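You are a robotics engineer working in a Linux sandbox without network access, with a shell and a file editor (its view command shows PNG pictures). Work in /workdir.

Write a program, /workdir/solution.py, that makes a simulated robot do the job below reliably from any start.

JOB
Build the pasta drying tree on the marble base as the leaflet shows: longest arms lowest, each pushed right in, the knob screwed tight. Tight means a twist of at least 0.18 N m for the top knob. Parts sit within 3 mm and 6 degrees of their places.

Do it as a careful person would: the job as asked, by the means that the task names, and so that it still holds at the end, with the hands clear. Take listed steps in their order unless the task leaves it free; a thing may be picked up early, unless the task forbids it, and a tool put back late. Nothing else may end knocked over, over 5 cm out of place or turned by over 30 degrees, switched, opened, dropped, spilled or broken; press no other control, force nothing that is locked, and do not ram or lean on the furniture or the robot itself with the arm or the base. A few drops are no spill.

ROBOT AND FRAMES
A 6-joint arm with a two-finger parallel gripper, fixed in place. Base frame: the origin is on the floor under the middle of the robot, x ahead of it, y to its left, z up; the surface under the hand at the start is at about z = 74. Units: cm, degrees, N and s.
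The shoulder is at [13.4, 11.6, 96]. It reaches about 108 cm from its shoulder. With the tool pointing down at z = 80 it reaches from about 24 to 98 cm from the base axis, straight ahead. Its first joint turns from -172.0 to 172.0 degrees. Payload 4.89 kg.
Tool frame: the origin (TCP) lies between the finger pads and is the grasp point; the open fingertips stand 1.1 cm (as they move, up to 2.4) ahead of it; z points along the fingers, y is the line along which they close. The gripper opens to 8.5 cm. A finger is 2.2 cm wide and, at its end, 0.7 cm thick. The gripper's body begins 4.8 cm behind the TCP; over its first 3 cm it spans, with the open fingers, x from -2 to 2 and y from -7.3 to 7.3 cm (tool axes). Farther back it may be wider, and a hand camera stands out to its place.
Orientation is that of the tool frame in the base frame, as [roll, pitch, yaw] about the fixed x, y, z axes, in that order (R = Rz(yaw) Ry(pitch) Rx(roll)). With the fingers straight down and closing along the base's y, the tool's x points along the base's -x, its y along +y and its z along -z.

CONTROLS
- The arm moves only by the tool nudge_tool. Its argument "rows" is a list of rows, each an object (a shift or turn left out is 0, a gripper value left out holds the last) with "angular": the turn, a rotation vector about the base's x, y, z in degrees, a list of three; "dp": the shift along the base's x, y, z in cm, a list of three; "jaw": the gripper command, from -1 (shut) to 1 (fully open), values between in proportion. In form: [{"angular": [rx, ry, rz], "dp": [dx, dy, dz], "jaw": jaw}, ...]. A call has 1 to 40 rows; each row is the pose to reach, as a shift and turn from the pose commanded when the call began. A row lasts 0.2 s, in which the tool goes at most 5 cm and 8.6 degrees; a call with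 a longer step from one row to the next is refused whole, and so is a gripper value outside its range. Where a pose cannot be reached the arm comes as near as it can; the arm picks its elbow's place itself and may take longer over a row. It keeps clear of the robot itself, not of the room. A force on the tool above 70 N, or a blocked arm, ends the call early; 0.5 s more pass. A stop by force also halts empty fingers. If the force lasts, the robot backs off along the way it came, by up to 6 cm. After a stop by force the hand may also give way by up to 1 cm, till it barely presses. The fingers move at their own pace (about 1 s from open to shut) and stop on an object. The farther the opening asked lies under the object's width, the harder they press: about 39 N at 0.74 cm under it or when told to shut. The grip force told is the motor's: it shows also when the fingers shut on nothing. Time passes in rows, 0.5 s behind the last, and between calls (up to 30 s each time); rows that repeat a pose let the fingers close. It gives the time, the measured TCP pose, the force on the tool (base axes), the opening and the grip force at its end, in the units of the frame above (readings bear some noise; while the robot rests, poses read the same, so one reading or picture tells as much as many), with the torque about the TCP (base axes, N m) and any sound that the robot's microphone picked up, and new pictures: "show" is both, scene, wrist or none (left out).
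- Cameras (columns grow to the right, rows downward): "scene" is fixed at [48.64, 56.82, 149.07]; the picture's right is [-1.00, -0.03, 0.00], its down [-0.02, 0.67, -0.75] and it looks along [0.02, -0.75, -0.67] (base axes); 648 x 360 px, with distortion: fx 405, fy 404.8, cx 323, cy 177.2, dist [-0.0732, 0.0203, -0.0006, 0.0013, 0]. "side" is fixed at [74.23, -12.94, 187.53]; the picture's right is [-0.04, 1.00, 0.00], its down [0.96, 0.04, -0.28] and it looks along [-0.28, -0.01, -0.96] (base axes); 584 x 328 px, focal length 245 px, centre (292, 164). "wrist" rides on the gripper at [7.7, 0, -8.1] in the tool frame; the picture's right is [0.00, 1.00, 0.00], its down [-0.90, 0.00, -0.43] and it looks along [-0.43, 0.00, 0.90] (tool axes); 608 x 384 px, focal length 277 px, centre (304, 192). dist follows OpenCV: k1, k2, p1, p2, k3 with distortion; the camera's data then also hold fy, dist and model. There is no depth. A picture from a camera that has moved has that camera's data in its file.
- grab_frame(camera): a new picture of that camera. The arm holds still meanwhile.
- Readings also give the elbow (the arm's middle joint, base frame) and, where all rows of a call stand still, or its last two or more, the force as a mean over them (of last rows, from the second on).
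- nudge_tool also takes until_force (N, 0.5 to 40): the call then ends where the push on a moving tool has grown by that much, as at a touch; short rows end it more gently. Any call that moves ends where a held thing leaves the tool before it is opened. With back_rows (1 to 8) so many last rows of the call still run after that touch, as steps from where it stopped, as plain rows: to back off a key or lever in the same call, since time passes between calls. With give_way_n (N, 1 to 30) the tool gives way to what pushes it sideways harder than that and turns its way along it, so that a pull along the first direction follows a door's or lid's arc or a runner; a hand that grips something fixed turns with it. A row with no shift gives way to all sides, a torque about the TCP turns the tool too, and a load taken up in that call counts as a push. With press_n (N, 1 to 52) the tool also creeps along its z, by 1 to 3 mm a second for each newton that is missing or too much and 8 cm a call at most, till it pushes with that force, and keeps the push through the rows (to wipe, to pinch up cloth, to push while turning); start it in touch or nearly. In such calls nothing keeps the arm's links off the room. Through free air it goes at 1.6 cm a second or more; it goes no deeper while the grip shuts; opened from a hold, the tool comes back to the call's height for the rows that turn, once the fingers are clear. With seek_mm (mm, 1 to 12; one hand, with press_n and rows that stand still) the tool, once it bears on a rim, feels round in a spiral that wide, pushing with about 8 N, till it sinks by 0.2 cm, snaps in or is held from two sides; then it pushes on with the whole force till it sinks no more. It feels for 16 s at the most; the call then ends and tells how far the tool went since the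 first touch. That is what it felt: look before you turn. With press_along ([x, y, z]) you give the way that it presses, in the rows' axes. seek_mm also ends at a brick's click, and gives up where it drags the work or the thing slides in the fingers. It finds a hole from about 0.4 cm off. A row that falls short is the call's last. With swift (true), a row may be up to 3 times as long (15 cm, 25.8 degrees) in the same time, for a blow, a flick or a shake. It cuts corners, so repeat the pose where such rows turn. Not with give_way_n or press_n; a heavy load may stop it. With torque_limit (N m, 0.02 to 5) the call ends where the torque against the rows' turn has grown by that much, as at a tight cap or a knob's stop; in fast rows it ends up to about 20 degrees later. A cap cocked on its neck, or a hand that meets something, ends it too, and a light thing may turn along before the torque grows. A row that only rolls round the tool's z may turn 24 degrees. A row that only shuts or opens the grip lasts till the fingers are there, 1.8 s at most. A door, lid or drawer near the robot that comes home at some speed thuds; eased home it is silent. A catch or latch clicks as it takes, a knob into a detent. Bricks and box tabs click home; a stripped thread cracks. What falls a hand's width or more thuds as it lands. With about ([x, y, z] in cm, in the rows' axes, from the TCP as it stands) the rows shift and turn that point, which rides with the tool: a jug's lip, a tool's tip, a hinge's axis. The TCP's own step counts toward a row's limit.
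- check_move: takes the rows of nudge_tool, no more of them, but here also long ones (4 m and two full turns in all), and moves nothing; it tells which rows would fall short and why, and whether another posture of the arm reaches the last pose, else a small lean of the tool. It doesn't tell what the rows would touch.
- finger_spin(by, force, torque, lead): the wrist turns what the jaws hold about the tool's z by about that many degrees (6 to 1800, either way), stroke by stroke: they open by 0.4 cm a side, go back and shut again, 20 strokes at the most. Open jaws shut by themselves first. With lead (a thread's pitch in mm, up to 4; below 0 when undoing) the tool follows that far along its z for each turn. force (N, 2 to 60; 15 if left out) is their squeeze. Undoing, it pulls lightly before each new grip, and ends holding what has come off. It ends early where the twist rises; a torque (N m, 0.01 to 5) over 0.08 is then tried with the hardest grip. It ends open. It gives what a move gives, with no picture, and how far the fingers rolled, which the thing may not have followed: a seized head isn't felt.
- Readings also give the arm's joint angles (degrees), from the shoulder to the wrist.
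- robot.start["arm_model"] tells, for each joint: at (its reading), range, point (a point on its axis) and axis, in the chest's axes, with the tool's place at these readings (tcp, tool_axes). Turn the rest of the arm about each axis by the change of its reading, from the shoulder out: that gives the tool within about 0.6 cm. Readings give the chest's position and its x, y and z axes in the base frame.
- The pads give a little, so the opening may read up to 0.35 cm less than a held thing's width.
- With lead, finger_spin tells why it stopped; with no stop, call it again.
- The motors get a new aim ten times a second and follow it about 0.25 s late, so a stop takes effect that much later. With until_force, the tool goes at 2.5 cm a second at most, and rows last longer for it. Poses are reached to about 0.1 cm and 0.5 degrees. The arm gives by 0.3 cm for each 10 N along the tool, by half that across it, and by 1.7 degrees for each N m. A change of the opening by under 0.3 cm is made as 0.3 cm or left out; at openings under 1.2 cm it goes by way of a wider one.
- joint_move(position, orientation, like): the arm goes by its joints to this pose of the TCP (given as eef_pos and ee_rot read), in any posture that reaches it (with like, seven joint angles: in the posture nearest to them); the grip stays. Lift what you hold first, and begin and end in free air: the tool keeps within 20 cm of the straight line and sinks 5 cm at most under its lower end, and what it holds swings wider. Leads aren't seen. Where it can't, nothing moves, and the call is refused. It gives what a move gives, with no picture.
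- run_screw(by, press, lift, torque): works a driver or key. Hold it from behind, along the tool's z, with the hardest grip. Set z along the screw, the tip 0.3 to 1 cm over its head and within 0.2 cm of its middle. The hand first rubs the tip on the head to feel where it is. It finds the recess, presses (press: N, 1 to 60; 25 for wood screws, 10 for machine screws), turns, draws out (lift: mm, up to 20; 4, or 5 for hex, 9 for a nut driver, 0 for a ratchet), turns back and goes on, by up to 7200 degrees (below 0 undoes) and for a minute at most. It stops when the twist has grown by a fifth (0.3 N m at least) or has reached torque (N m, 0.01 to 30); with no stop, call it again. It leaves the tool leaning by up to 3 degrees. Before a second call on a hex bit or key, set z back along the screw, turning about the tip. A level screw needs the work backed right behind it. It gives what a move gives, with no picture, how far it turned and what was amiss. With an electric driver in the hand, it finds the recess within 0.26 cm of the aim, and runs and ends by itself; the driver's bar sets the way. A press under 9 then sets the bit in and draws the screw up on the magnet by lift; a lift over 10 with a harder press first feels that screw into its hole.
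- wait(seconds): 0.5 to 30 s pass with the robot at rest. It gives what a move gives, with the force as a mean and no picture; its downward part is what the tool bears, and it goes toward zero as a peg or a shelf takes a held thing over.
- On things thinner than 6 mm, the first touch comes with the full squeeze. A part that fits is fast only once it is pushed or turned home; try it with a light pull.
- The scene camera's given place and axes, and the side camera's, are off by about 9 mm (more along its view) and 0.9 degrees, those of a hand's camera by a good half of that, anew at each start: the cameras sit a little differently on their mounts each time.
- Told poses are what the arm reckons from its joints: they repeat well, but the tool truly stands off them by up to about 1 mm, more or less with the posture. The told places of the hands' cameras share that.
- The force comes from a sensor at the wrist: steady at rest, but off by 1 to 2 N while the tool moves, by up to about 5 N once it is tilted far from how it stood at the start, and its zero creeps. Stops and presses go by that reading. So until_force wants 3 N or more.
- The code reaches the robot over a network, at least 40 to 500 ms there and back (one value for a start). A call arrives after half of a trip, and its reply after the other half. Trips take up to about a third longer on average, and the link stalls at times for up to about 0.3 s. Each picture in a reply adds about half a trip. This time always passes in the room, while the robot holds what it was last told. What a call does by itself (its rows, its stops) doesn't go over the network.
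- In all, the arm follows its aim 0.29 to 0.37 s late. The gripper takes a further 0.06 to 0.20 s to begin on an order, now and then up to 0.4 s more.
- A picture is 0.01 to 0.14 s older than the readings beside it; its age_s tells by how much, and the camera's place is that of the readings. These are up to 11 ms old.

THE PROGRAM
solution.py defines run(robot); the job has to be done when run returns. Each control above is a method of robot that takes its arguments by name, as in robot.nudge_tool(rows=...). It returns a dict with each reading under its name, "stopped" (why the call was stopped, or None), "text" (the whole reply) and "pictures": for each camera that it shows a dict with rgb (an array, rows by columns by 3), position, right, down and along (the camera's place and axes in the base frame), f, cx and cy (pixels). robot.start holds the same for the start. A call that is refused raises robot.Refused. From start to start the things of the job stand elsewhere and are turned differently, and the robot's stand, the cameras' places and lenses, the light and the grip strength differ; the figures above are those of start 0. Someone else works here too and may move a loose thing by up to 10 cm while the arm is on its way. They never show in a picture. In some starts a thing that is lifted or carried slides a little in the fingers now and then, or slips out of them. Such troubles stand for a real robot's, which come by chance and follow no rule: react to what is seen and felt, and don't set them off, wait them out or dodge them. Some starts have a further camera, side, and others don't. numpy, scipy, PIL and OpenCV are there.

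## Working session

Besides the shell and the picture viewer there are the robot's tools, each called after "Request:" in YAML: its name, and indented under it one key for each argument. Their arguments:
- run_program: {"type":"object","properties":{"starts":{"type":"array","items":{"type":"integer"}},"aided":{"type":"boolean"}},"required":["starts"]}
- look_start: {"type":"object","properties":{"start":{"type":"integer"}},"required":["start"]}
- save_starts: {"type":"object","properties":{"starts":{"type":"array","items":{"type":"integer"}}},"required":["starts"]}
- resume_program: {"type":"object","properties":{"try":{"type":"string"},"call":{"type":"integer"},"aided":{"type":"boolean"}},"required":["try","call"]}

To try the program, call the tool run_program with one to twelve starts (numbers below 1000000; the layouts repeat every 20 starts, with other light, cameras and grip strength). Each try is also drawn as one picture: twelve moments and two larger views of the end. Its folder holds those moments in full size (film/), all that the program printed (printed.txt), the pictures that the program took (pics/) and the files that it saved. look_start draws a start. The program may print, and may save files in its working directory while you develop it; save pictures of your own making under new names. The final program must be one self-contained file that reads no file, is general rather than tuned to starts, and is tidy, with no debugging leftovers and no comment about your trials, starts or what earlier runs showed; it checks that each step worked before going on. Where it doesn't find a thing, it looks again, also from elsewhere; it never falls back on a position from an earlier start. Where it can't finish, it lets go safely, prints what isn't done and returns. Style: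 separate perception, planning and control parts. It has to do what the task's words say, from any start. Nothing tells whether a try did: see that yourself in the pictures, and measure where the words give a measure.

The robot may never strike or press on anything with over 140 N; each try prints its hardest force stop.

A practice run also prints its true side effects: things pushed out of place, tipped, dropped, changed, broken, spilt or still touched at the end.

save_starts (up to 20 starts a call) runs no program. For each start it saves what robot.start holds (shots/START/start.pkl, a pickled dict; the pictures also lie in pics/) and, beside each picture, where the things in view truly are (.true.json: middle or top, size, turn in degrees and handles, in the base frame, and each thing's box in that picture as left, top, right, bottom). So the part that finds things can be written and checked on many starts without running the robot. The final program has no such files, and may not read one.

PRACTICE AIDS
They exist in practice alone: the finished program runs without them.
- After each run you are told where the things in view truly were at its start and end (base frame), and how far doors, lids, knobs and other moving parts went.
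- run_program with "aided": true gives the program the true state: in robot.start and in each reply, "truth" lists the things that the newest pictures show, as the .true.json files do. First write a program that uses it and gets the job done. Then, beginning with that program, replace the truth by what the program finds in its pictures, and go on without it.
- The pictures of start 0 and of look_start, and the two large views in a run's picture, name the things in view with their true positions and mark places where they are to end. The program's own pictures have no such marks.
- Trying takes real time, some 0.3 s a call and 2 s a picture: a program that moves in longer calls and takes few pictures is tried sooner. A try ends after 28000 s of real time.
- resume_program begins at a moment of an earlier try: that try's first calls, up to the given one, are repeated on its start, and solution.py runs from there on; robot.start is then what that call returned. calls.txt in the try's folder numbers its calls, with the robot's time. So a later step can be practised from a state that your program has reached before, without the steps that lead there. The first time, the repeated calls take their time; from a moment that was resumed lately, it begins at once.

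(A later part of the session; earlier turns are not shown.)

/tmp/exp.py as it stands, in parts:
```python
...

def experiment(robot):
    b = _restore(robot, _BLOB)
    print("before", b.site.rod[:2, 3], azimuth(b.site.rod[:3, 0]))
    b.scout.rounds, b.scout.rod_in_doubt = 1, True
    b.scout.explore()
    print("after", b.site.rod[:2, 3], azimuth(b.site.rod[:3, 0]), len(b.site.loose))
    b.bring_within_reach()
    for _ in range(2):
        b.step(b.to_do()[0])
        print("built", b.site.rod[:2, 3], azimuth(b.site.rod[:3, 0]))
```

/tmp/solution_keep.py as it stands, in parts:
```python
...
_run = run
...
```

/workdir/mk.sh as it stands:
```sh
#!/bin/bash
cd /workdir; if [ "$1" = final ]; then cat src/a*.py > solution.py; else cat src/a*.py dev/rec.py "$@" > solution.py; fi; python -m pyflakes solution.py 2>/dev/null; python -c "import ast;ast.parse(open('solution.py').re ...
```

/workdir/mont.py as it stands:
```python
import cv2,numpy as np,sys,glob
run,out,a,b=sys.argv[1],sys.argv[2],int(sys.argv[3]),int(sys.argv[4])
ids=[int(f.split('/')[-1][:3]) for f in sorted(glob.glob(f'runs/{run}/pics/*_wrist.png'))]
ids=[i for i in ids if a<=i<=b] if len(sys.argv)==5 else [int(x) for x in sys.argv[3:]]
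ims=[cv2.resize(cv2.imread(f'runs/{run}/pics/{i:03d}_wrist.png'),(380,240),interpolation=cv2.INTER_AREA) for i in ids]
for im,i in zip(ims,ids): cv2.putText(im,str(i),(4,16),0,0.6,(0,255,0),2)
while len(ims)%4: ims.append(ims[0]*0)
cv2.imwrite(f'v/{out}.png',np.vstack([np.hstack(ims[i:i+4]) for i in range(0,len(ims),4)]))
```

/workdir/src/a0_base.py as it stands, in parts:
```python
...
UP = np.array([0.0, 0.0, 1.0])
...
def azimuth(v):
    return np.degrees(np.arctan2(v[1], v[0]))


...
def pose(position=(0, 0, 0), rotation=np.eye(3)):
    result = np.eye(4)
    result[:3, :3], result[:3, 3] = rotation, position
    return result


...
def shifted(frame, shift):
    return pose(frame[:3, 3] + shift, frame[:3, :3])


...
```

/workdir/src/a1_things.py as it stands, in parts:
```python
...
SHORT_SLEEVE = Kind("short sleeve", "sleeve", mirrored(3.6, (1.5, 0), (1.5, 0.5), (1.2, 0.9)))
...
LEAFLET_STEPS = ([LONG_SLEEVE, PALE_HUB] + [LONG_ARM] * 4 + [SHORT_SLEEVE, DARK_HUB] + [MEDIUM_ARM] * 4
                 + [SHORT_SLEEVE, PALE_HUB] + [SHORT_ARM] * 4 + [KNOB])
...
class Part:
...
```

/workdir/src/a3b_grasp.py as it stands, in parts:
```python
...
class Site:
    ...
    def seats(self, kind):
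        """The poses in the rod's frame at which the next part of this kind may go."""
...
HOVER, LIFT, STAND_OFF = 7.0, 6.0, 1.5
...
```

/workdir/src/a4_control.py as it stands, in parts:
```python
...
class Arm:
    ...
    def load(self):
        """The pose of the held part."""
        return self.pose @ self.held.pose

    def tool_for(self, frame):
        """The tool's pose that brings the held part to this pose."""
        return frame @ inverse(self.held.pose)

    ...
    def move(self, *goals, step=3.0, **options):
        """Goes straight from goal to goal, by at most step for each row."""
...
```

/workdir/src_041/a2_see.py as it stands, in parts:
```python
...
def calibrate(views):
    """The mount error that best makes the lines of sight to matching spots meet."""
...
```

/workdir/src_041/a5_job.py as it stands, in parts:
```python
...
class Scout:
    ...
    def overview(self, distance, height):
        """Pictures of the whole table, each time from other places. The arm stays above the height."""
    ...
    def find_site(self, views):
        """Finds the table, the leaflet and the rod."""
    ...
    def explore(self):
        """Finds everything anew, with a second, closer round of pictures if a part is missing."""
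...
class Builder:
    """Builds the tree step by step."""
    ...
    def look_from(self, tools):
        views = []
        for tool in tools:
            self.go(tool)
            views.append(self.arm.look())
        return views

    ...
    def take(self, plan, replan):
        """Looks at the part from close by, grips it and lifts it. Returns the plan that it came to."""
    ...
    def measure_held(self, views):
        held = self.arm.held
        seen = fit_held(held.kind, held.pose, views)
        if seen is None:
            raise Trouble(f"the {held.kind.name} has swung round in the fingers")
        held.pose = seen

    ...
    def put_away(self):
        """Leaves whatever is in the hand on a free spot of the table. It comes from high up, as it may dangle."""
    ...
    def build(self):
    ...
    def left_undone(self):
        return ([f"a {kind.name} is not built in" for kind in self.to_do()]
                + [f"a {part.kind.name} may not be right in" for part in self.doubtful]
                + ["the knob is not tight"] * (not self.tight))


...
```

```bash
cd /workdir; cat runs/041_start1065/pics/000_scene.json | head -c 300; echo; python - <<'E'
import json
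j=json.load(open('/workdir/runs/041_start1065/pics/000_scene.json'))
open('/tmp/exp.py','w').write(f'''
def experiment(robot):
    if robot.start["time_s"] < 1:
        return _run(robot)
    robot.start = dict(robot.start, pictures={{"scene": dict(position={j['position']}, along={j['along']})}})
    b = Builder(robot); arm = b.arm
    arm.move(b.scout.home)
    views = b.scout.overview(50, 29); b.scout.calibrate(views); b.scout.find_site(views)
    site = b.site
    for kind in LEAFLET_STEPS[:12]: site.built.append(Part(kind, site.seats(kind)[0]))
    b.scout.explore()
    print("loose", len(site.loose), site.rod[:2, 3], azimuth(site.rod[:3, 0]))
    part, = [p for p in site.loose if p.kind is SHORT_SLEEVE]
    planner = partial(plan_rescue, site)
    plan = b.take(planner(part), planner)
    print("held", arm.held.pose[:3, 2:].T, arm.opening)
    b.measure_held(b.look_from([shifted(arm.tool_for(plan.put), LIFT * UP)]))
    print("measured", arm.held.pose[:3, 2:].T)
    b.put_away()
    print("left", site.loose[-1].pose[:3, 2:].T)
    b.build()
    print(b.left_undone())
''')
E
./mk.sh /tmp/exp.py
```

```text
{"position": [2.45, -26.33, 173.8], "right": [-0.2386, -0.9711, 0.0], "down": [-0.8063, 0.1981, -0.5573], "along": [0.5412, -0.133, -0.8303], "f": 438.0, "cx": 323.0, "cy": 177.2, "fy": 437.8, "dist": [-0.0732, 0.0203, -0.0006, 0.0013, 0], "model": "radial", "age_s": 0.021}
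```

Request:
resume_program:
  try: "041_start1065"
  call: 461

```text
start 1065: the program ran to its end; ended at 1843 s after 258 calls; force stops 0; side effects: none; picture: runs/042_start1065/film.png
truly, at the start (base frame, cm): marble base middle [61.9, -34.2, 88.0], turned -146.0 degrees; long sleeve middle [41.4, -70.0, 79.0], turned 74.0 degrees; pale hub middle [71.8, -19.4, 75.2], turned 22.0 degrees; long arm middle [102.5, -8.4, 76.1], turned -73.0 degrees; long arm middle [42.3, -46.8, 76.1], turned -43.0 degrees; long arm middle [90.2, -12.0, 76.1], turned -73.0 degrees; long arm middle [38.0, -51.5, 76.1], turned -43.0 degrees; short sleeve middle [52.8, -59.9, 75.8], turned 114.0 degrees; dark hub middle [89.7, -29.3, 75.2], turned 165.0 degrees; medium arm middle [96.3, -10.2, 76.1], turned -73.0 degrees; medium arm middle [33.6, -56.3, 76.1], turned -43.0 degrees; medium arm middle [44.5, -44.5, 76.1], turned -43.0 degrees; medium arm middle [93.3, -11.1, 76.1], turned -73.0 degrees; short sleeve middle [70.6, -47.5, 75.8], turned -137.0 degrees; pale hub middle [109.5, 0.1, 75.2], turned 62.0 degrees; short arm middle [87.1, -12.9, 76.1], turned -73.0 degrees
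truly, at the end (base frame, cm): marble base middle [61.9, -34.2, 88.0], turned -146.0 degrees; long sleeve middle [61.9, -34.3, 81.4], turned 102.0 degrees; pale hub middle [61.9, -34.2, 99.6], turned 168.0 degrees; long arm middle [60.3, -42.9, 87.4], turned 80.0 degrees; long arm middle [53.2, -32.6, 87.3], turned 169.0 degrees; long arm middle [70.6, -35.9, 87.3], turned 169.0 degrees; long arm middle [63.6, -25.6, 87.3], turned 79.0 degrees; short sleeve middle [61.9, -34.2, 90.6], turned 90.0 degrees; dark hub middle [61.9, -34.2, 93.6], turned 123.0 degrees; medium arm middle [66.0, -40.3, 93.4], turned 124.0 degrees; medium arm middle [68.0, -30.2, 93.4], turned 33.0 degrees; medium arm middle [55.9, -38.3, 93.4], turned 35.0 degrees; medium arm middle [57.9, -28.1, 93.4], turned -57.0 degrees; short sleeve middle [61.9, -34.2, 96.6], turned 55.0 degrees; pale hub middle [61.9, -34.3, 87.6], turned 169.0 degrees; short arm middle [63.1, -28.5, 99.4], turned -102.0 degrees
loose 7 [ 61.939 -34.236] -11.5
held [[ 0.001  1.     0.001]
 [-0.457  0.     1.957]] 3.6
measured [[ 0.002  1.     0.002]
 [-0.672  0.055  1.837]]
left [[  0.      1.      0.   ]
 [ 38.205 -71.909  75.5  ]]
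[]
```

```bash
cd /workdir; ./mk.sh final; python unused.py; awk 'length>120' solution.py | wc -l; wc -l solution.py; cp -r src src_043; diff -r src_041 src | grep -c '^[<>]'
```

```text
unused: ['run']
undefined: set()
0
2202 solution.py
30
```

View /workdir/runs/042_start1065/film.png

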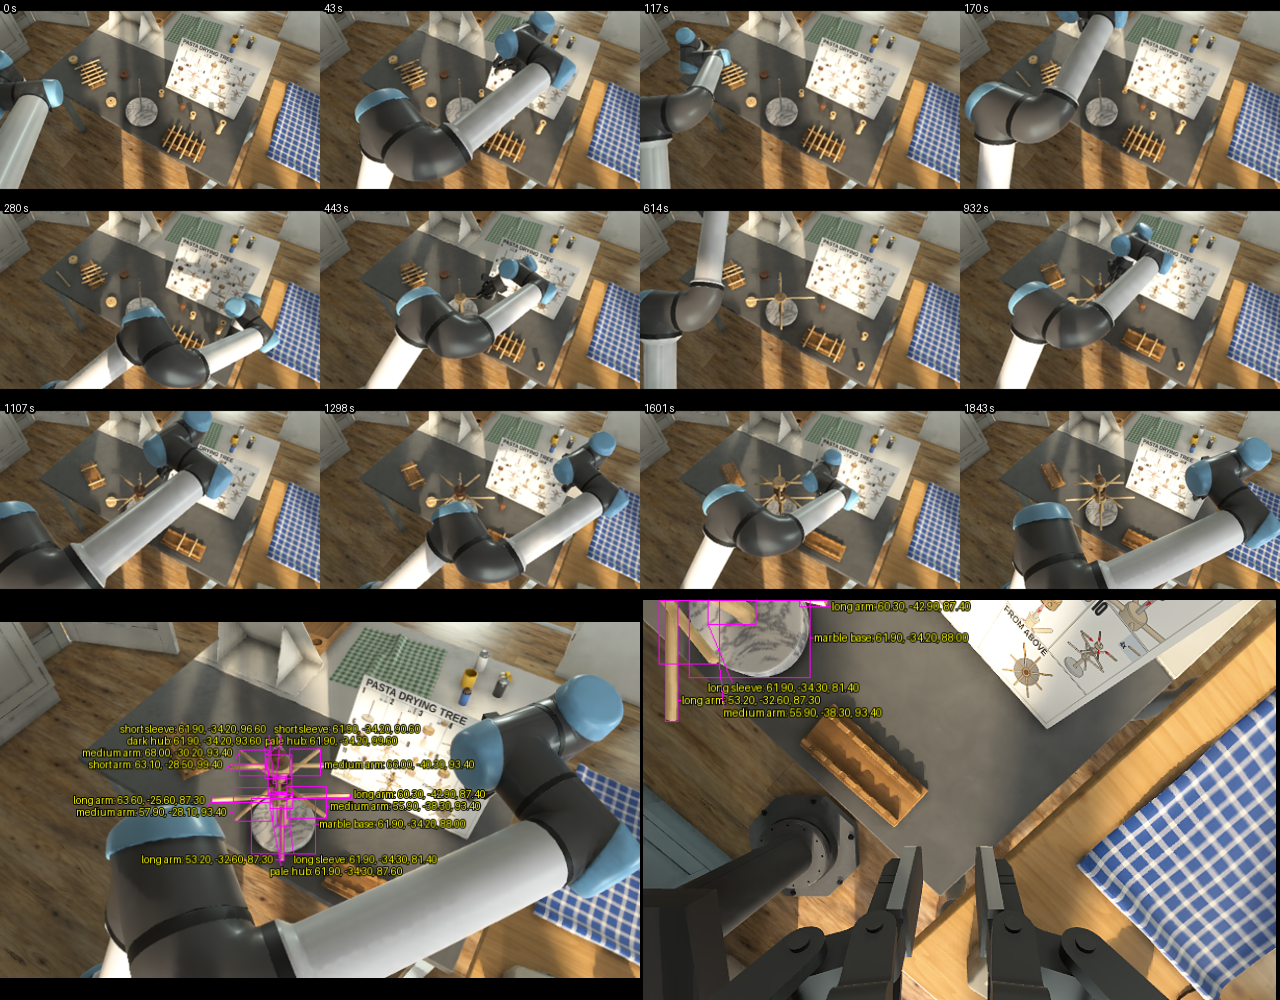

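```bash
cd /workdir; python lg.py 042_start1065 | grep '^   ' | grep -v "plan_part\|plan_staging" | cut -c1-110 | tail -n 62
```

```text
    fit_in_socket -0.16 0.01 -0.05 0.01 2.99 0.10 | 0.83 0.82 nan
    <seen_lack 0.04842886728008722
    <push_home True
    >step short arm
    fit_resting 0.01 0.03 0.03 -0.16 -0.01 -0.00 | 0.85 1.00 nan
    fit_held short arm 0.00 0.05 0.01 -0.04 0.00 -0.00
    fit_hub 0.02 0.18 -0.07 -0.02 0.01 0.71 | nan 0.78 0.90
    <find_hole -0.1052959747232728
    fit_in_socket -0.15 -0.01 -0.01 -0.07 3.00 0.00 | 0.99 0.82 nan
    <seen_lack 0.005172681250217082
    <push_home True
    >step short arm
    fit_resting 0.00 -0.08 0.06 0.22 -0.00 0.00 | 0.91 1.00 nan
    fit_held short arm 0.00 0.04 0.04 -0.18 0.00 -0.00
    fit_hub 0.17 0.13 0.03 0.03 -0.15 1.20 | nan 0.80 0.91
    <find_hole -0.09413462482404594
    fit_in_socket -0.15 0.01 -0.04 -0.09 2.87 0.02 | 0.95 1.00 nan
    <seen_lack 0.04125591656284655
    <push_home True
    >step knob
    fit_resting 0.04 -0.03 -0.00 0.00 0.01 0.01 | nan 0.92 nan
    fit_held knob -0.03 -0.05 0.00 0.08 -0.19 -0.00
    fit_rod 0.14 0.22 0.00 0.00 0.00 0.00
    <find_hole -0.023336921560868973
    >inspect 
    fit_in_socket -0.33 -0.07 -0.10 0.57 2.55 -0.01 | 0.96 1.00 nan
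    <seen_lack 0.1008583573420907
    <push_home True
    fit_in_socket -0.36 0.17 0.10 0.37 2.88 -0.01 | 0.95 0.88 nan
    <seen_lack -0.09476259619759908
    <push_home True
    fit_in_socket -0.36 0.28 -0.09 0.33 2.51 -0.10 | 0.95 0.69 nan
    <seen_lack 0.09367130911308408
    <push_home True
    fit_in_socket -0.30 0.01 -0.30 0.15 2.67 -0.00 | 0.93 1.00 nan
    <seen_lack 0.30262359882254586
    <push_on 0.004394495007932875
    <push_home True
    fit_in_socket -0.22 -0.04 0.02 -1.07 2.70 0.03 | 0.91 0.93 nan
    <seen_lack -0.022492230660894563
    <push_home True
    fit_in_socket -0.28 0.08 -0.06 -0.74 2.71 0.02 | 0.86 1.00 nan
    <seen_lack 0.05732457519334844
    <push_home True
    fit_in_socket -0.29 0.20 -0.24 1.25 2.59 -0.03 | 0.90 0.94 nan
    <seen_lack 0.24479756509999007
    <push_home True
    fit_in_socket -0.29 -0.07 -0.22 0.71 2.36 -0.02 | 0.92 0.86 nan
    <seen_lack 0.22372817590458283
    <push_home True
    fit_in_socket -0.24 0.16 -0.15 0.41 2.50 0.09 | 0.80 0.62 nan
    <seen_lack 0.15415590964267523
    <push_home True
    fit_in_socket -0.17 -0.34 -0.26 -0.98 2.81 0.03 | 0.87 1.00 nan
    <seen_lack 0.2601283533420151
    <push_home True
    fit_in_socket -0.21 0.12 0.30 -0.38 2.81 0.01 | 0.91 0.72 nan
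    <seen_lack -0.3015158316980724
    <push_home True
    fit_in_socket -0.23 -0.08 0.14 1.38 2.39 -0.02 | 0.89 0.82 nan
    <seen_lack -0.1403114095238891
    <push_home True
```

Request:
run_program:
  starts: [1076,1077,1078,1079,1080,1081,1082,1083,1084,1085,1086,1087]

```text
start 1076: the program ran to its end; ended at 584 s after 192 calls; force stops 0; side effects: none; picture: runs/043_start1076/film.png
truly, at the start (base frame, cm): marble base middle [61.5, -44.5, 88.0], turned 47.0 degrees; long sleeve middle [32.0, -80.9, 79.0], turned 103.0 degrees; pale hub middle [74.6, -59.6, 75.2], turned 70.0 degrees; long arm middle [83.4, -7.1, 76.1], turned -31.0 degrees; long arm middle [37.3, -54.1, 76.1], turned -36.0 degrees; long arm middle [76.9, -18.1, 76.1], turned -31.0 degrees; long arm middle [33.5, -59.3, 76.1], turned -36.0 degrees; short sleeve middle [48.0, -38.8, 75.8], turned -21.0 degrees; dark hub middle [68.8, -27.6, 75.2], turned 143.0 degrees; medium arm middle [80.1, -12.6, 76.1], turned -31.0 degrees; medium arm middle [29.7, -64.5, 76.1], turned -36.0 degrees; medium arm middle [39.2, -51.6, 76.1], turned -36.0 degrees; medium arm middle [78.5, -15.4, 76.1], turned -31.0 degrees; short sleeve middle [50.3, -52.3, 75.8], turned 128.0 degrees; pale hub middle [86.8, -36.5, 75.2], turned 132.0 degrees; short arm middle [75.2, -20.9, 76.1], turned -31.0 degrees
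truly, at the end (base frame, cm): marble base middle [61.5, -44.5, 88.0], turned 47.0 degrees; long sleeve middle [61.5, -44.4, 81.4], turned 143.0 degrees; pale hub middle [76.3, -69.1, 75.2], turned 74.0 degrees; long arm middle [83.4, -7.1, 76.1], turned -31.0 degrees; long arm middle [37.3, -54.1, 76.1], turned -36.0 degrees; long arm middle [76.9, -18.1, 76.1], turned -31.0 degrees; long arm middle [33.5, -59.3, 76.1], turned -36.0 degrees; short sleeve middle [48.0, -38.8, 75.8], turned -21.0 degrees; dark hub middle [68.8, -27.6, 75.2], turned 143.0 degrees; medium arm middle [80.1, -12.6, 76.1], turned -31.0 degrees; medium arm middle [29.7, -64.5, 76.1], turned -36.0 degrees; medium arm middle [39.2, -51.6, 76.1], turned -36.0 degrees; medium arm middle [78.5, -15.4, 76.1], turned -31.0 degrees; short sleeve middle [50.3, -52.3, 75.8], turned 128.0 degrees; pale hub middle [86.8, -36.5, 75.2], turned 132.0 degrees; short arm middle [75.2, -20.9, 76.1], turned -31.0 degrees
Setback: the pale hub is not where it was.
Setback: no pale hub was found within reach.
Setback: no pale hub was found within reach.
Setback: no pale hub was found within reach.
Setback: no pale hub was found within reach.
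Setback: no pale hub was found within reach.
Setback: no pale hub was found within reach.
Setback: no pale hub was found within reach.
Setback: no pale hub was found within reach.
Not done: a pale hub is not built in; a long arm is not built in; a long arm is not built in; a long arm is not built in; a long arm is not built in; a short sleeve is not built in; a dark hub is not built in; a medium arm is not built in; a medium arm is not built in; a medium arm is not built in; a medium arm is not built in; a short sleeve is not built in; a pale hub is not built in; a short arm is not built in; a short arm is not built in; a short arm is not built in; a short arm is not built in; a knob is not built in; the knob is not tight.

start 1077: the program ran to its end; ended at 1095 s after 411 calls; force stops 0; side effects: none; picture: runs/043_start1077/film.png
truly, at the start (base frame, cm): marble base middle [58.2, -26.1, 88.0], turned -133.0 degrees; long sleeve middle [22.7, -54.2, 79.0], turned -114.0 degrees; pale hub middle [109.7, 0.2, 75.2], turned 59.0 degrees; long arm middle [88.3, 4.9, 76.1], turned -27.0 degrees; long arm middle [33.7, -36.8, 76.1], turned -49.0 degrees; long arm middle [82.4, -6.5, 76.1], turned -27.0 degrees; long arm middle [28.9, -41.0, 76.1], turned -49.0 degrees; short sleeve middle [14.7, -49.2, 75.8], turned 144.0 degrees; dark hub middle [70.3, -13.3, 75.2], turned 123.0 degrees; medium arm middle [85.4, -0.8, 76.1], turned -27.0 degrees; medium arm middle [24.0, -45.2, 76.1], turned -49.0 degrees; medium arm middle [36.2, -34.8, 76.1], turned -49.0 degrees; medium arm middle [83.9, -3.6, 76.1], turned -27.0 degrees; short sleeve middle [41.7, -22.3, 75.8], turned 171.0 degrees; pale hub middle [86.8, -28.5, 75.2], turned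 111.0 degrees; short arm middle [80.9, -9.3, 76.1], turned -27.0 degrees
truly, at the end (base frame, cm): marble base middle [58.2, -26.1, 88.0], turned -133.0 degrees; long sleeve middle [58.2, -26.1, 81.4], turned -141.0 degrees; pale hub middle [58.2, -26.1, 87.6], turned 93.0 degrees; long arm middle [57.6, -17.3, 87.3], turned -86.0 degrees; long arm middle [58.7, -34.9, 87.3], turned -87.0 degrees; long arm middle [49.4, -26.6, 87.3], turned -177.0 degrees; long arm middle [67.0, -25.6, 87.3], turned 3.0 degrees; short sleeve middle [58.2, -26.2, 90.6], turned 77.0 degrees; dark hub middle [58.2, -26.1, 93.6], turned 138.0 degrees; medium arm middle [52.8, -21.2, 93.4], turned 138.0 degrees; medium arm middle [63.2, -20.8, 93.4], turned 47.0 degrees; medium arm middle [53.3, -31.6, 93.4], turned -132.0 degrees; medium arm middle [63.6, -31.1, 93.4], turned -42.0 degrees; short sleeve middle [58.2, -26.1, 96.6], turned 158.0 degrees; pale hub middle [58.2, -26.2, 99.6], turned -177.0 degrees; short arm middle [52.4, -26.4, 99.4], turned -177.0 degrees
The tree is built and its knob is tight.

start 1078: the program ran to its end; ended at 1101 s after 412 calls; force stops 0; side effects: none; picture: runs/043_start1078/film.png
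truly, at the start (base frame, cm): marble base middle [55.0, -42.0, 88.0], turned -141.0 degrees; long sleeve middle [41.5, -48.7, 79.0], turned -54.0 degrees; pale hub middle [78.3, -41.4, 75.2], turned 150.0 degrees; long arm middle [76.7, -6.2, 76.1], turned -45.0 degrees; long arm middle [24.2, -53.2, 76.1], turned -36.0 degrees; long arm middle [67.7, -15.2, 76.1], turned -45.0 degrees; long arm middle [20.5, -58.4, 76.1], turned -36.0 degrees; short sleeve middle [15.7, -72.2, 75.8], turned -11.0 degrees; dark hub middle [46.7, -28.5, 75.2], turned 165.0 degrees; medium arm middle [72.2, -10.7, 76.1], turned -45.0 degrees; medium arm middle [16.7, -63.6, 76.1], turned -36.0 degrees; medium arm middle [26.1, -50.6, 76.1], turned -36.0 degrees; medium arm middle [69.9, -12.9, 76.1], turned -45.0 degrees; short sleeve middle [45.6, -52.2, 75.8], turned -152.0 degrees; pale hub middle [86.1, -3.3, 75.2], turned -20.0 degrees; short arm middle [65.4, -17.5, 76.1], turned -45.0 degrees
truly, at the end (base frame, cm): marble base middle [55.0, -42.0, 88.0], turned -141.0 degrees; long sleeve middle [54.9, -42.1, 81.4], turned -14.0 degrees; pale hub middle [55.0, -42.1, 87.6], turned 173.0 degrees; long arm middle [54.1, -50.8, 87.3], turned -95.0 degrees; long arm middle [55.8, -33.3, 87.3], turned 85.0 degrees; long arm middle [46.2, -41.1, 87.3], turned 174.0 degrees; long arm middle [63.7, -42.8, 87.3], turned -5.0 degrees; short sleeve middle [55.0, -42.0, 90.6], turned -45.0 degrees; dark hub middle [55.0, -42.0, 93.6], turned 130.0 degrees; medium arm middle [59.8, -47.6, 93.4], turned -49.0 degrees; medium arm middle [50.2, -36.5, 93.4], turned 131.0 degrees; medium arm middle [49.5, -46.9, 93.4], turned -138.0 degrees; medium arm middle [60.6, -37.3, 93.4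], turned 40.0 degrees; short sleeve middle [55.0, -42.0, 96.6], turned -173.0 degrees; pale hub middle [55.0, -42.0, 99.6], turned -6.0 degrees; short arm middle [55.5, -36.2, 99.4], turned -95.0 degrees
The tree is built and its knob is tight.

start 1079: the program ran to its end; ended at 2291 s after 947 calls; force stops 0; side effects: none; picture: runs/043_start1079/film.png
truly, at the start (base frame, cm): marble base middle [60.3, -32.8, 88.0], turned -133.0 degrees; long sleeve middle [41.7, -67.8, 79.0], turned -141.0 degrees; pale hub middle [71.7, -47.4, 75.2], turned -17.0 degrees; long arm middle [81.2, -10.8, 76.1], turned -51.0 degrees; long arm middle [34.1, -49.7, 76.1], turned -41.0 degrees; long arm middle [71.2, -18.9, 76.1], turned -51.0 degrees; long arm middle [29.9, -54.5, 76.1], turned -41.0 degrees; short sleeve middle [27.7, -69.4, 75.8], turned -84.0 degrees; dark hub middle [92.0, -7.1, 75.2], turned -42.0 degrees; medium arm middle [76.2, -14.8, 76.1], turned -51.0 degrees; medium arm middle [25.7, -59.4, 76.1], turned -41.0 degrees; medium arm middle [36.2, -47.3, 76.1], turned -41.0 degrees; medium arm middle [73.7, -16.9, 76.1], turned -51.0 degrees; short sleeve middle [23.1, -76.3, 75.8], turned 14.0 degrees; pale hub middle [91.4, -25.3, 75.2], turned -88.0 degrees; short arm middle [68.7, -20.9, 76.1], turned -51.0 degrees
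truly, at the end (base frame, cm): marble base middle [60.3, -32.8, 88.0], turned -133.0 degrees; long sleeve middle [60.3, -32.8, 81.4], turned -99.0 degrees; pale hub middle [60.3, -32.8, 99.6], turned 2.0 degrees; long arm middle [60.5, -41.6, 87.3], turned 91.0 degrees; long arm middle [51.5, -33.0, 87.3], turned -179.0 degrees; long arm middle [60.2, -23.9, 87.3], turned -90.0 degrees; long arm middle [69.1, -32.3, 87.3], turned 3.0 degrees; short sleeve middle [60.3, -32.8, 96.6], turned -53.0 degrees; dark hub middle [60.3, -32.8, 93.6], turned 45.0 degrees; medium arm middle [65.5, -38.0, 93.4], turned 135.0 degrees; medium arm middle [55.0, -27.7, 93.4], turned -43.0 degrees; medium arm middle [55.1, -37.9, 93.4], turned -136.0 degrees; medium arm middle [65.7, -27.7, 93.4], turned -137.0 degrees; short sleeve middle [60.3, -32.8, 90.6], turned 106.0 degrees; pale hub middle [60.3, -32.8, 87.6], turned -88.0 degrees; short arm middle [66.1, -32.5, 99.4], turned 3.0 degrees
Setback: the long arm has swung round in the fingers.
Setback: there is no room with the short arm as it sits in the hand.
Setback: there is no room with the short arm as it sits in the hand.
The tree is built and its knob is tight.

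start 1080: the program ran to its end; ended at 1123 s after 400 calls; force stops 0; side effects: none; picture: runs/043_start1080/film.png
truly, at the start (base frame, cm): marble base middle [57.3, -23.8, 88.0], turned -136.0 degrees; long sleeve middle [15.4, -61.5, 79.0], turned -179.0 degrees; pale hub middle [75.7, -11.9, 75.2], turned 151.0 degrees; long arm middle [77.2, 9.7, 76.1], turned -60.0 degrees; long arm middle [28.3, -35.0, 76.1], turned -18.0 degrees; long arm middle [66.1, 3.3, 76.1], turned -60.0 degrees; long arm middle [26.3, -41.1, 76.1], turned -18.0 degrees; short sleeve middle [23.6, -58.0, 75.8], turned 81.0 degrees; dark hub middle [51.0, -9.3, 75.2], turned -33.0 degrees; medium arm middle [71.6, 6.5, 76.1], turned -60.0 degrees; medium arm middle [24.3, -47.1, 76.1], turned -18.0 degrees; medium arm middle [29.4, -32.0, 76.1], turned -18.0 degrees; medium arm middle [68.9, 4.9, 76.1], turned -60.0 degrees; short sleeve middle [62.0, -40.6, 75.8], turned 151.0 degrees; pale hub middle [94.3, -18.7, 75.2], turned -37.0 degrees; short arm middle [63.3, 1.7, 76.1], turned -60.0 degrees
truly, at the end (base frame, cm): marble base middle [57.3, -23.7, 88.0], turned -137.0 degrees; long sleeve middle [57.3, -23.7, 81.4], turned -121.0 degrees; pale hub middle [57.3, -23.7, 99.6], turned -2.0 degrees; long arm middle [66.1, -24.0, 87.3], turned -2.0 degrees; long arm middle [56.8, -32.5, 87.3], turned -94.0 degrees; long arm middle [57.7, -14.9, 87.3], turned -92.0 degrees; long arm middle [48.5, -23.5, 87.3], turned 179.0 degrees; short sleeve middle [57.3, -23.8, 96.6], turned 29.0 degrees; dark hub middle [57.3, -23.7, 93.6], turned -47.0 degrees; medium arm middle [52.0, -28.7, 93.4], turned -137.0 degrees; medium arm middle [52.3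, -18.4, 93.4], turned 133.0 degrees; medium arm middle [62.7, -18.8, 93.4], turned 42.0 degrees; medium arm middle [62.3, -29.1, 93.4], turned -47.0 degrees; short sleeve middle [57.4, -23.8, 90.6], turned 89.0 degrees; pale hub middle [57.3, -23.7, 87.6], turned 178.0 degrees; short arm middle [57.5, -17.9, 99.4], turned -91.0 degrees
The tree is built and its knob is tight.

start 1081: the program ran to its end; ended at 1151 s after 410 calls; force stops 0; side effects: none; picture: runs/043_start1081/film.png
truly, at the start (base frame, cm): marble base middle [65.1, -32.1, 88.0], turned 149.0 degrees; long sleeve middle [31.0, -83.1, 79.0], turned 92.0 degrees; pale hub middle [90.6, -31.7, 75.2], turned 87.0 degrees; long arm middle [83.0, -2.0, 76.1], turned -41.0 degrees; long arm middle [38.1, -55.7, 76.1], turned -17.0 degrees; long arm middle [74.6, -11.6, 76.1], turned -41.0 degrees; long arm middle [36.2, -61.8, 76.1], turned -17.0 degrees; short sleeve middle [17.9, -65.2, 75.8], turned 139.0 degrees; dark hub middle [73.2, -47.1, 75.2], turned -13.0 degrees; medium arm middle [78.8, -6.8, 76.1], turned -41.0 degrees; medium arm middle [34.4, -67.9, 76.1], turned -17.0 degrees; medium arm middle [39.1, -52.6, 76.1], turned -17.0 degrees; medium arm middle [76.7, -9.2, 76.1], turned -41.0 degrees; short sleeve middle [57.6, -45.2, 75.8], turned 44.0 degrees; pale hub middle [90.0, 3.5, 75.2], turned -126.0 degrees; short arm middle [72.5, -14.0, 76.1], turned -41.0 degrees
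truly, at the end (base frame, cm): marble base middle [65.1, -32.1, 88.0], turned 149.0 degrees; long sleeve middle [65.1, -32.1, 81.4], turned 143.0 degrees; pale hub middle [65.1, -32.1, 87.6], turned 104.0 degrees; long arm middle [62.9, -23.5, 87.3], turned -75.0 degrees; long arm middle [73.6, -29.7, 87.3], turned 16.0 degrees; long arm middle [56.5, -34.2, 87.3], turned 14.0 degrees; long arm middle [67.2, -40.6, 87.3], turned 104.0 degrees; short sleeve middle [65.1, -32.1, 96.6], turned -178.0 degrees; dark hub middle [65.1, -32.1, 93.6], turned 59.0 degrees; medium arm middle [58.7, -28.5, 93.4], turned 151.0 degrees; medium arm middle [71.5, -35.7, 93.4], turned 151.0 degrees; medium arm middle [61.4, -38.4, 93.4], turned -119.0 degrees; medium arm middle [68.7, -25.7, 93.4], turned 60.0 degrees; short sleeve middle [65.0, -32.1, 90.6], turned 59.0 degrees; pale hub middle [65.1, -32.1, 99.6], turned -166.0 degrees; short arm middle [63.5, -26.4, 99.4], turned -74.0 degrees
The tree is built and its knob is tight.

start 1082: the program ran to its end; ended at 1247 s after 443 calls; force stops 0; side effects: none; picture: runs/043_start1082/film.png
truly, at the start (base frame, cm): marble base middle [71.6, -30.3, 88.0], turned -135.0 degrees; long sleeve middle [46.4, -40.3, 79.0], turned -40.0 degrees; pale hub middle [108.6, -26.9, 75.2], turned 55.0 degrees; long arm middle [94.3, -7.5, 76.1], turned -56.0 degrees; long arm middle [36.7, -49.6, 76.1], turned -47.0 degrees; long arm middle [83.7, -14.7, 76.1], turned -56.0 degrees; long arm middle [32.0, -53.9, 76.1], turned -47.0 degrees; short sleeve middle [54.3, -37.6, 75.8], turned 22.0 degrees; dark hub middle [95.9, -33.4, 75.2], turned 108.0 degrees; medium arm middle [89.0, -11.1, 76.1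], turned -56.0 degrees; medium arm middle [27.3, -58.3, 76.1], turned -47.0 degrees; medium arm middle [39.1, -47.4, 76.1], turned -47.0 degrees; medium arm middle [86.4, -12.9, 76.1], turned -56.0 degrees; short sleeve middle [40.4, -36.6, 75.8], turned -27.0 degrees; pale hub middle [97.8, 7.4, 75.2], turned 127.0 degrees; short arm middle [81.1, -16.5, 76.1], turned -56.0 degrees
truly, at the end (base frame, cm): marble base middle [71.7, -30.2, 88.0], turned -135.0 degrees; long sleeve middle [71.6, -30.3, 81.4], turned -57.0 degrees; pale hub middle [71.7, -30.2, 99.6], turned 0.0 degrees; long arm middle [71.6, -21.4, 87.3], turned -90.0 degrees; long arm middle [80.5, -30.5, 87.3], turned -2.0 degrees; long arm middle [62.8, -30.3, 87.3], turned 0.0 degrees; long arm middle [71.6, -39.1, 87.3], turned 89.0 degrees; short sleeve middle [71.7, -30.3, 90.6], turned 41.0 degrees; dark hub middle [71.7, -30.2, 93.6], turned 44.0 degrees; medium arm middle [66.5, -25.0, 93.4], turned -46.0 degrees; medium arm middle [76.7, -35.5, 93.4], turned -46.0 degrees; medium arm middle [66.5, -35.4, 93.4], turned 45.0 degrees; medium arm middle [76.8, -25.0, 93.4], turned -134.0 degrees; short sleeve middle [71.7, -30.3, 96.6], turned -108.0 degrees; pale hub middle [71.7, -30.3, 87.6], turned 90.0 degrees; short arm middle [77.5, -30.2, 99.4], turned -180.0 degrees
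The tree is built and its knob is tight.

start 1083: the program ran to its end; ended at 1173 s after 401 calls; force stops 0; side effects: none; picture: runs/043_start1083/film.png
truly, at the start (base frame, cm): marble base middle [56.2, -53.2, 88.0], turned 145.0 degrees; long sleeve middle [13.7, -78.0, 79.0], turned 46.0 degrees; pale hub middle [60.4, -34.9, 75.2], turned 140.0 degrees; long arm middle [93.0, -20.2, 76.1], turned -61.0 degrees; long arm middle [31.9, -57.9, 76.1], turned -31.0 degrees; long arm middle [81.8, -26.4, 76.1], turned -61.0 degrees; long arm middle [28.5, -63.4, 76.1], turned -31.0 degrees; short sleeve middle [30.0, -87.7, 75.8], turned -58.0 degrees; dark hub middle [82.5, -50.7, 75.2], turned -37.0 degrees; medium arm middle [87.4, -23.3, 76.1], turned -61.0 degrees; medium arm middle [25.2, -68.9, 76.1], turned -31.0 degrees; medium arm middle [33.5, -55.2, 76.1], turned -31.0 degrees; medium arm middle [84.6, -24.9, 76.1], turned -61.0 degrees; short sleeve middle [22.2, -87.7, 75.8], turned 120.0 degrees; pale hub middle [93.4, -34.5, 75.2], turned -124.0 degrees; short arm middle [79.0, -27.9, 76.1], turned -61.0 degrees
truly, at the end (base frame, cm): marble base middle [56.2, -53.2, 88.0], turned 145.0 degrees; long sleeve middle [56.2, -53.1, 81.4], turned 96.0 degrees; pale hub middle [56.2, -53.2, 99.6], turned -170.0 degrees; long arm middle [54.5, -44.5, 87.3], turned -79.0 degrees; long arm middle [47.5, -54.6, 87.3], turned -171.0 degrees; long arm middle [58.0, -61.8, 87.3], turned -78.0 degrees; long arm middle [64.8, -51.5, 87.3], turned 11.0 degrees; short sleeve middle [56.2, -53.2, 90.6], turned 16.0 degrees; dark hub middle [56.2, -53.2, 93.6], turned -35.0 degrees; medium arm middle [62.2, -57.3, 93.4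], turned -34.0 degrees; medium arm middle [60.4, -47.2, 93.4], turned 55.0 degrees; medium arm middle [50.1, -49.0, 93.4], turned -34.0 degrees; medium arm middle [52.0, -59.2, 93.4], turned 55.0 degrees; short sleeve middle [56.2, -53.2, 96.6], turned 168.0 degrees; pale hub middle [56.2, -53.2, 87.6], turned -80.0 degrees; short arm middle [61.9, -52.1, 99.4], turned -168.0 degrees
The tree is built and its knob is tight.

start 1084: the program ran to its end; ended at 1085 s after 415 calls; force stops 0; side effects: none; picture: runs/043_start1084/film.png
truly, at the start (base frame, cm): marble base middle [49.9, -26.9, 88.0], turned -123.0 degrees; long sleeve middle [37.1, -36.7, 79.0], turned 55.0 degrees; pale hub middle [56.3, -9.6, 75.2], turned 27.0 degrees; long arm middle [71.2, 9.0, 76.1], turned -47.0 degrees; long arm middle [26.7, -45.6, 76.1], turned -35.0 degrees; long arm middle [61.8, 0.3, 76.1], turned -47.0 degrees; long arm middle [23.0, -50.8, 76.1], turned -35.0 degrees; short sleeve middle [4.7, -53.2, 75.8], turned 134.0 degrees; dark hub middle [83.1, 1.8, 75.2], turned -174.0 degrees; medium arm middle [66.5, 4.7, 76.1], turned -47.0 degrees; medium arm middle [19.3, -56.1, 76.1], turned -35.0 degrees; medium arm middle [28.6, -43.0, 76.1], turned -35.0 degrees; medium arm middle [64.1, 2.5, 76.1], turned -47.0 degrees; short sleeve middle [30.8, -29.6, 75.8], turned -151.0 degrees; pale hub middle [76.2, 15.5, 75.2], turned -34.0 degrees; short arm middle [59.4, -1.8, 76.1], turned -47.0 degrees
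truly, at the end (base frame, cm): marble base middle [49.9, -26.9, 88.0], turned -123.0 degrees; long sleeve middle [49.9, -27.0, 81.4], turned 57.0 degrees; pale hub middle [49.9, -26.9, 99.6], turned 11.0 degrees; long arm middle [58.6, -25.2, 87.3], turned 12.0 degrees; long arm middle [48.2, -18.3, 87.3], turned 101.0 degrees; long arm middle [51.8, -35.6, 87.3], turned -78.0 degrees; long arm middle [41.3, -28.7, 87.3], turned -169.0 degrees; short sleeve middle [49.9, -26.9, 90.6], turned 78.0 degrees; dark hub middle [49.9, -26.9, 93.6], turned -123.0 degrees; medium arm middle [43.7, -23.0, 93.4], turned 148.0 degrees; medium arm middle [54.0, -20.9, 93.4], turned 56.0 degrees; medium arm middle [56.0, -31.1, 93.4], turned -34.0 degrees; medium arm middle [45.8, -33.0, 93.4], turned -124.0 degrees; short sleeve middle [49.9, -26.9, 96.6], turned -103.0 degrees; pale hub middle [49.9, -27.0, 87.6], turned 12.0 degrees; short arm middle [48.8, -21.2, 99.4], turned -78.0 degrees
The tree is built and its knob is tight.

start 1085: the program ran to its end; ended at 1119 s after 435 calls; force stops 0; side effects: none; picture: runs/043_start1085/film.png
truly, at the start (base frame, cm): marble base middle [61.9, -34.2, 88.0], turned -146.0 degrees; long sleeve middle [41.4, -70.0, 79.0], turned 74.0 degrees; pale hub middle [71.8, -19.4, 75.2], turned 22.0 degrees; long arm middle [102.5, -8.4, 76.1], turned -73.0 degrees; long arm middle [42.3, -46.8, 76.1], turned -43.0 degrees; long arm middle [90.2, -12.0, 76.1], turned -73.0 degrees; long arm middle [38.0, -51.5, 76.1], turned -43.0 degrees; short sleeve middle [52.8, -59.9, 75.8], turned 114.0 degrees; dark hub middle [89.7, -29.3, 75.2], turned 165.0 degrees; medium arm middle [96.3, -10.2, 76.1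], turned -73.0 degrees; medium arm middle [33.6, -56.3, 76.1], turned -43.0 degrees; medium arm middle [44.5, -44.5, 76.1], turned -43.0 degrees; medium arm middle [93.3, -11.1, 76.1], turned -73.0 degrees; short sleeve middle [70.6, -47.5, 75.8], turned -137.0 degrees; pale hub middle [109.5, 0.1, 75.2], turned 62.0 degrees; short arm middle [87.1, -12.9, 76.1], turned -73.0 degrees
truly, at the end (base frame, cm): marble base middle [61.9, -34.2, 88.0], turned -146.0 degrees; long sleeve middle [61.9, -34.2, 81.4], turned 101.0 degrees; pale hub middle [61.9, -34.3, 99.6], turned 168.0 degrees; long arm middle [53.3, -32.6, 87.3], turned -11.0 degrees; long arm middle [60.0, -42.9, 87.3], turned -103.0 degrees; long arm middle [70.6, -36.0, 87.3], turned 169.0 degrees; long arm middle [63.8, -25.7, 87.3], turned 78.0 degrees; short sleeve middle [61.9, -34.2, 90.6], turned 132.0 degrees; dark hub middle [61.9, -34.2, 93.6], turned 124.0 degrees; medium arm middle [66.0, -40.3, 93.4], turned 124.0 degrees; medium arm middle [55.8, -38.2, 93.4], turned -147.0 degrees; medium arm middle [68.1, -30.3, 93.4], turned 32.0 degrees; medium arm middle [57.9, -28.1, 93.4], turned -56.0 degrees; short sleeve middle [61.9, -34.3, 96.6], turned 51.0 degrees; pale hub middle [61.9, -34.3, 87.6], turned 79.0 degrees; short arm middle [63.1, -28.6, 99.4], turned -102.0 degrees
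Setback: the pale hub is not where it was.
The tree is built and its knob is tight.

start 1086: the program ran to its end; ended at 1115 s after 408 calls; force stops 0; side effects: none; picture: runs/043_start1086/film.png
truly, at the start (base frame, cm): marble base middle [49.3, -45.4, 88.0], turned -41.0 degrees; long sleeve middle [35.3, -51.4, 79.0], turned -93.0 degrees; pale hub middle [65.3, -38.2, 75.2], turned -34.0 degrees; long arm middle [83.9, -22.4, 76.1], turned -62.0 degrees; long arm middle [30.4, -63.3, 76.1], turned -33.0 degrees; long arm middle [72.6, -28.4, 76.1], turned -62.0 degrees; long arm middle [26.9, -68.7, 76.1], turned -33.0 degrees; short sleeve middle [32.3, -83.4, 75.8], turned -77.0 degrees; dark hub middle [69.2, -47.6, 75.2], turned -10.0 degrees; medium arm middle [78.3, -25.4, 76.1], turned -62.0 degrees; medium arm middle [23.4, -74.0, 76.1], turned -33.0 degrees; medium arm middle [32.1, -60.6, 76.1], turned -33.0 degrees; medium arm middle [75.4, -26.9, 76.1], turned -62.0 degrees; short sleeve middle [24.3, -89.9, 75.8], turned 160.0 degrees; pale hub middle [100.7, -25.8, 75.2], turned 98.0 degrees; short arm middle [69.8, -29.9, 76.1], turned -62.0 degrees
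truly, at the end (base frame, cm): marble base middle [49.3, -45.4, 88.0], turned -41.0 degrees; long sleeve middle [49.3, -45.4, 81.4], turned -94.0 degrees; pale hub middle [49.3, -45.4, 99.6], turned -177.0 degrees; long arm middle [48.9, -36.6, 87.3], turned -88.0 degrees; long arm middle [49.8, -54.2, 87.3], turned -87.0 degrees; long arm middle [58.1, -44.9, 87.3], turned 3.0 degrees; long arm middle [40.5, -45.8, 87.3], turned -177.0 degrees; short sleeve middle [49.3, -45.4, 96.6], turned -20.0 degrees; dark hub middle [49.3, -45.4, 93.6], turned -42.0 degrees; medium arm middle [54.8, -50.2, 93.4], turned -41.0 degrees; medium arm middle [54.1, -39.9, 93.4], turned 49.0 degrees; medium arm middle [44.4, -50.8, 93.4], turned -132.0 degrees; medium arm middle [43.9, -40.4, 93.4], turned 136.0 degrees; short sleeve middle [49.3, -45.4, 90.6], turned 176.0 degrees; pale hub middle [49.3, -45.4, 87.6], turned 93.0 degrees; short arm middle [49.0, -39.6, 99.4], turned -87.0 degrees
The tree is built and its knob is tight.

start 1087: the program ran to its end; ended at 1092 s after 394 calls; force stops 0; side effects: none; picture: runs/043_start1087/film.png
truly, at the start (base frame, cm): marble base middle [49.6, -38.1, 88.0], turned 33.0 degrees; long sleeve middle [30.0, -75.1, 79.0], turned 71.0 degrees; pale hub middle [68.7, -23.8, 75.2], turned -95.0 degrees; long arm middle [83.3, -3.1, 76.1], turned -37.0 degrees; long arm middle [32.6, -48.2, 76.1], turned -40.0 degrees; long arm middle [75.5, -13.2, 76.1], turned -37.0 degrees; long arm middle [28.6, -53.2, 76.1], turned -40.0 degrees; short sleeve middle [35.9, -65.6, 75.8], turned -156.0 degrees; dark hub middle [68.3, -50.0, 75.2], turned 41.0 degrees; medium arm middle [79.4, -8.2, 76.1],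 turned -37.0 degrees; medium arm middle [24.5, -58.1, 76.1], turned -40.0 degrees; medium arm middle [34.7, -45.8, 76.1], turned -40.0 degrees; medium arm middle [77.5, -10.7, 76.1], turned -37.0 degrees; short sleeve middle [17.4, -63.5, 75.8], turned 151.0 degrees; pale hub middle [82.2, -43.1, 75.2], turned 46.0 degrees; short arm middle [73.6, -15.8, 76.1], turned -37.0 degrees
truly, at the end (base frame, cm): marble base middle [49.6, -38.1, 88.0], turned 33.0 degrees; long sleeve middle [49.6, -38.1, 81.4], turned 140.0 degrees; pale hub middle [49.7, -38.1, 99.6], turned -102.0 degrees; long arm middle [51.4, -29.4, 87.3], turned -102.0 degrees; long arm middle [47.7, -46.7, 87.3], turned -103.0 degrees; long arm middle [41.0, -36.3, 87.3], turned 168.0 degrees; long arm middle [58.3, -39.9, 87.3], turned -12.0 degrees; short sleeve middle [49.6, -38.1, 90.6], turned -158.0 degrees; dark hub middle [49.7, -38.1, 93.6], turned 123.0 degrees; medium arm middle [45.7, -32.0, 93.4], turned -57.0 degrees; medium arm middle [43.6, -42.2, 93.4], turned -146.0 degrees; medium arm middle [53.7, -44.2, 93.4], turned -57.0 degrees; medium arm middle [55.8, -34.2, 93.4], turned 33.0 degrees; short sleeve middle [49.6, -38.1, 96.6], turned 92.0 degrees; pale hub middle [49.7, -38.1, 87.6], turned 168.0 degrees; short arm middle [51.0, -32.4, 99.4], turned 77.0 degrees
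The tree is built and its knob is tight.
```

```bash
cd /workdir; ls runs/043_start1076/pics | grep wrist.png | sed 's/_wrist.png//g' | head -48 | tr '\n' ' '; python mont.py 043_start1076 a 68 112; sed -n 60,100p runs/043_start1076/calls.txt | awk '{printf "%s:%s ", $1,$2}'
```

```text
000 005 008 010 013 017 020 022 025 028 030 033 035 038 040 045 048 050 053 055 059 062 064 067 070 077 079 091 094 096 098 101 105 107 109 111 114 116 118 120 124 126 128 130 134 136 138 140 60:168.7 61:169.6 62:171.9 63:180.7 64:182.0 65:190.8 66:192.5 67:195.7 68:197.2 69:199.2 70:200.3 71:201.3 72:205.0 73:205.9 74:208.6 75:209.5 76:211.6 77:212.5 78:215.2 79:216.1 80:221.0 81:224.4 82:225.3 83:227.4 84:228.3 85:230.3 86:231.3 87:233.2 88:234.2 89:257.2 90:258.2 91:260.4 92:261.4 93:263.4 94:264.4 95:266.6 96:267.6 97:272.5 98:276.4 99:277.4 100:279.4 
```

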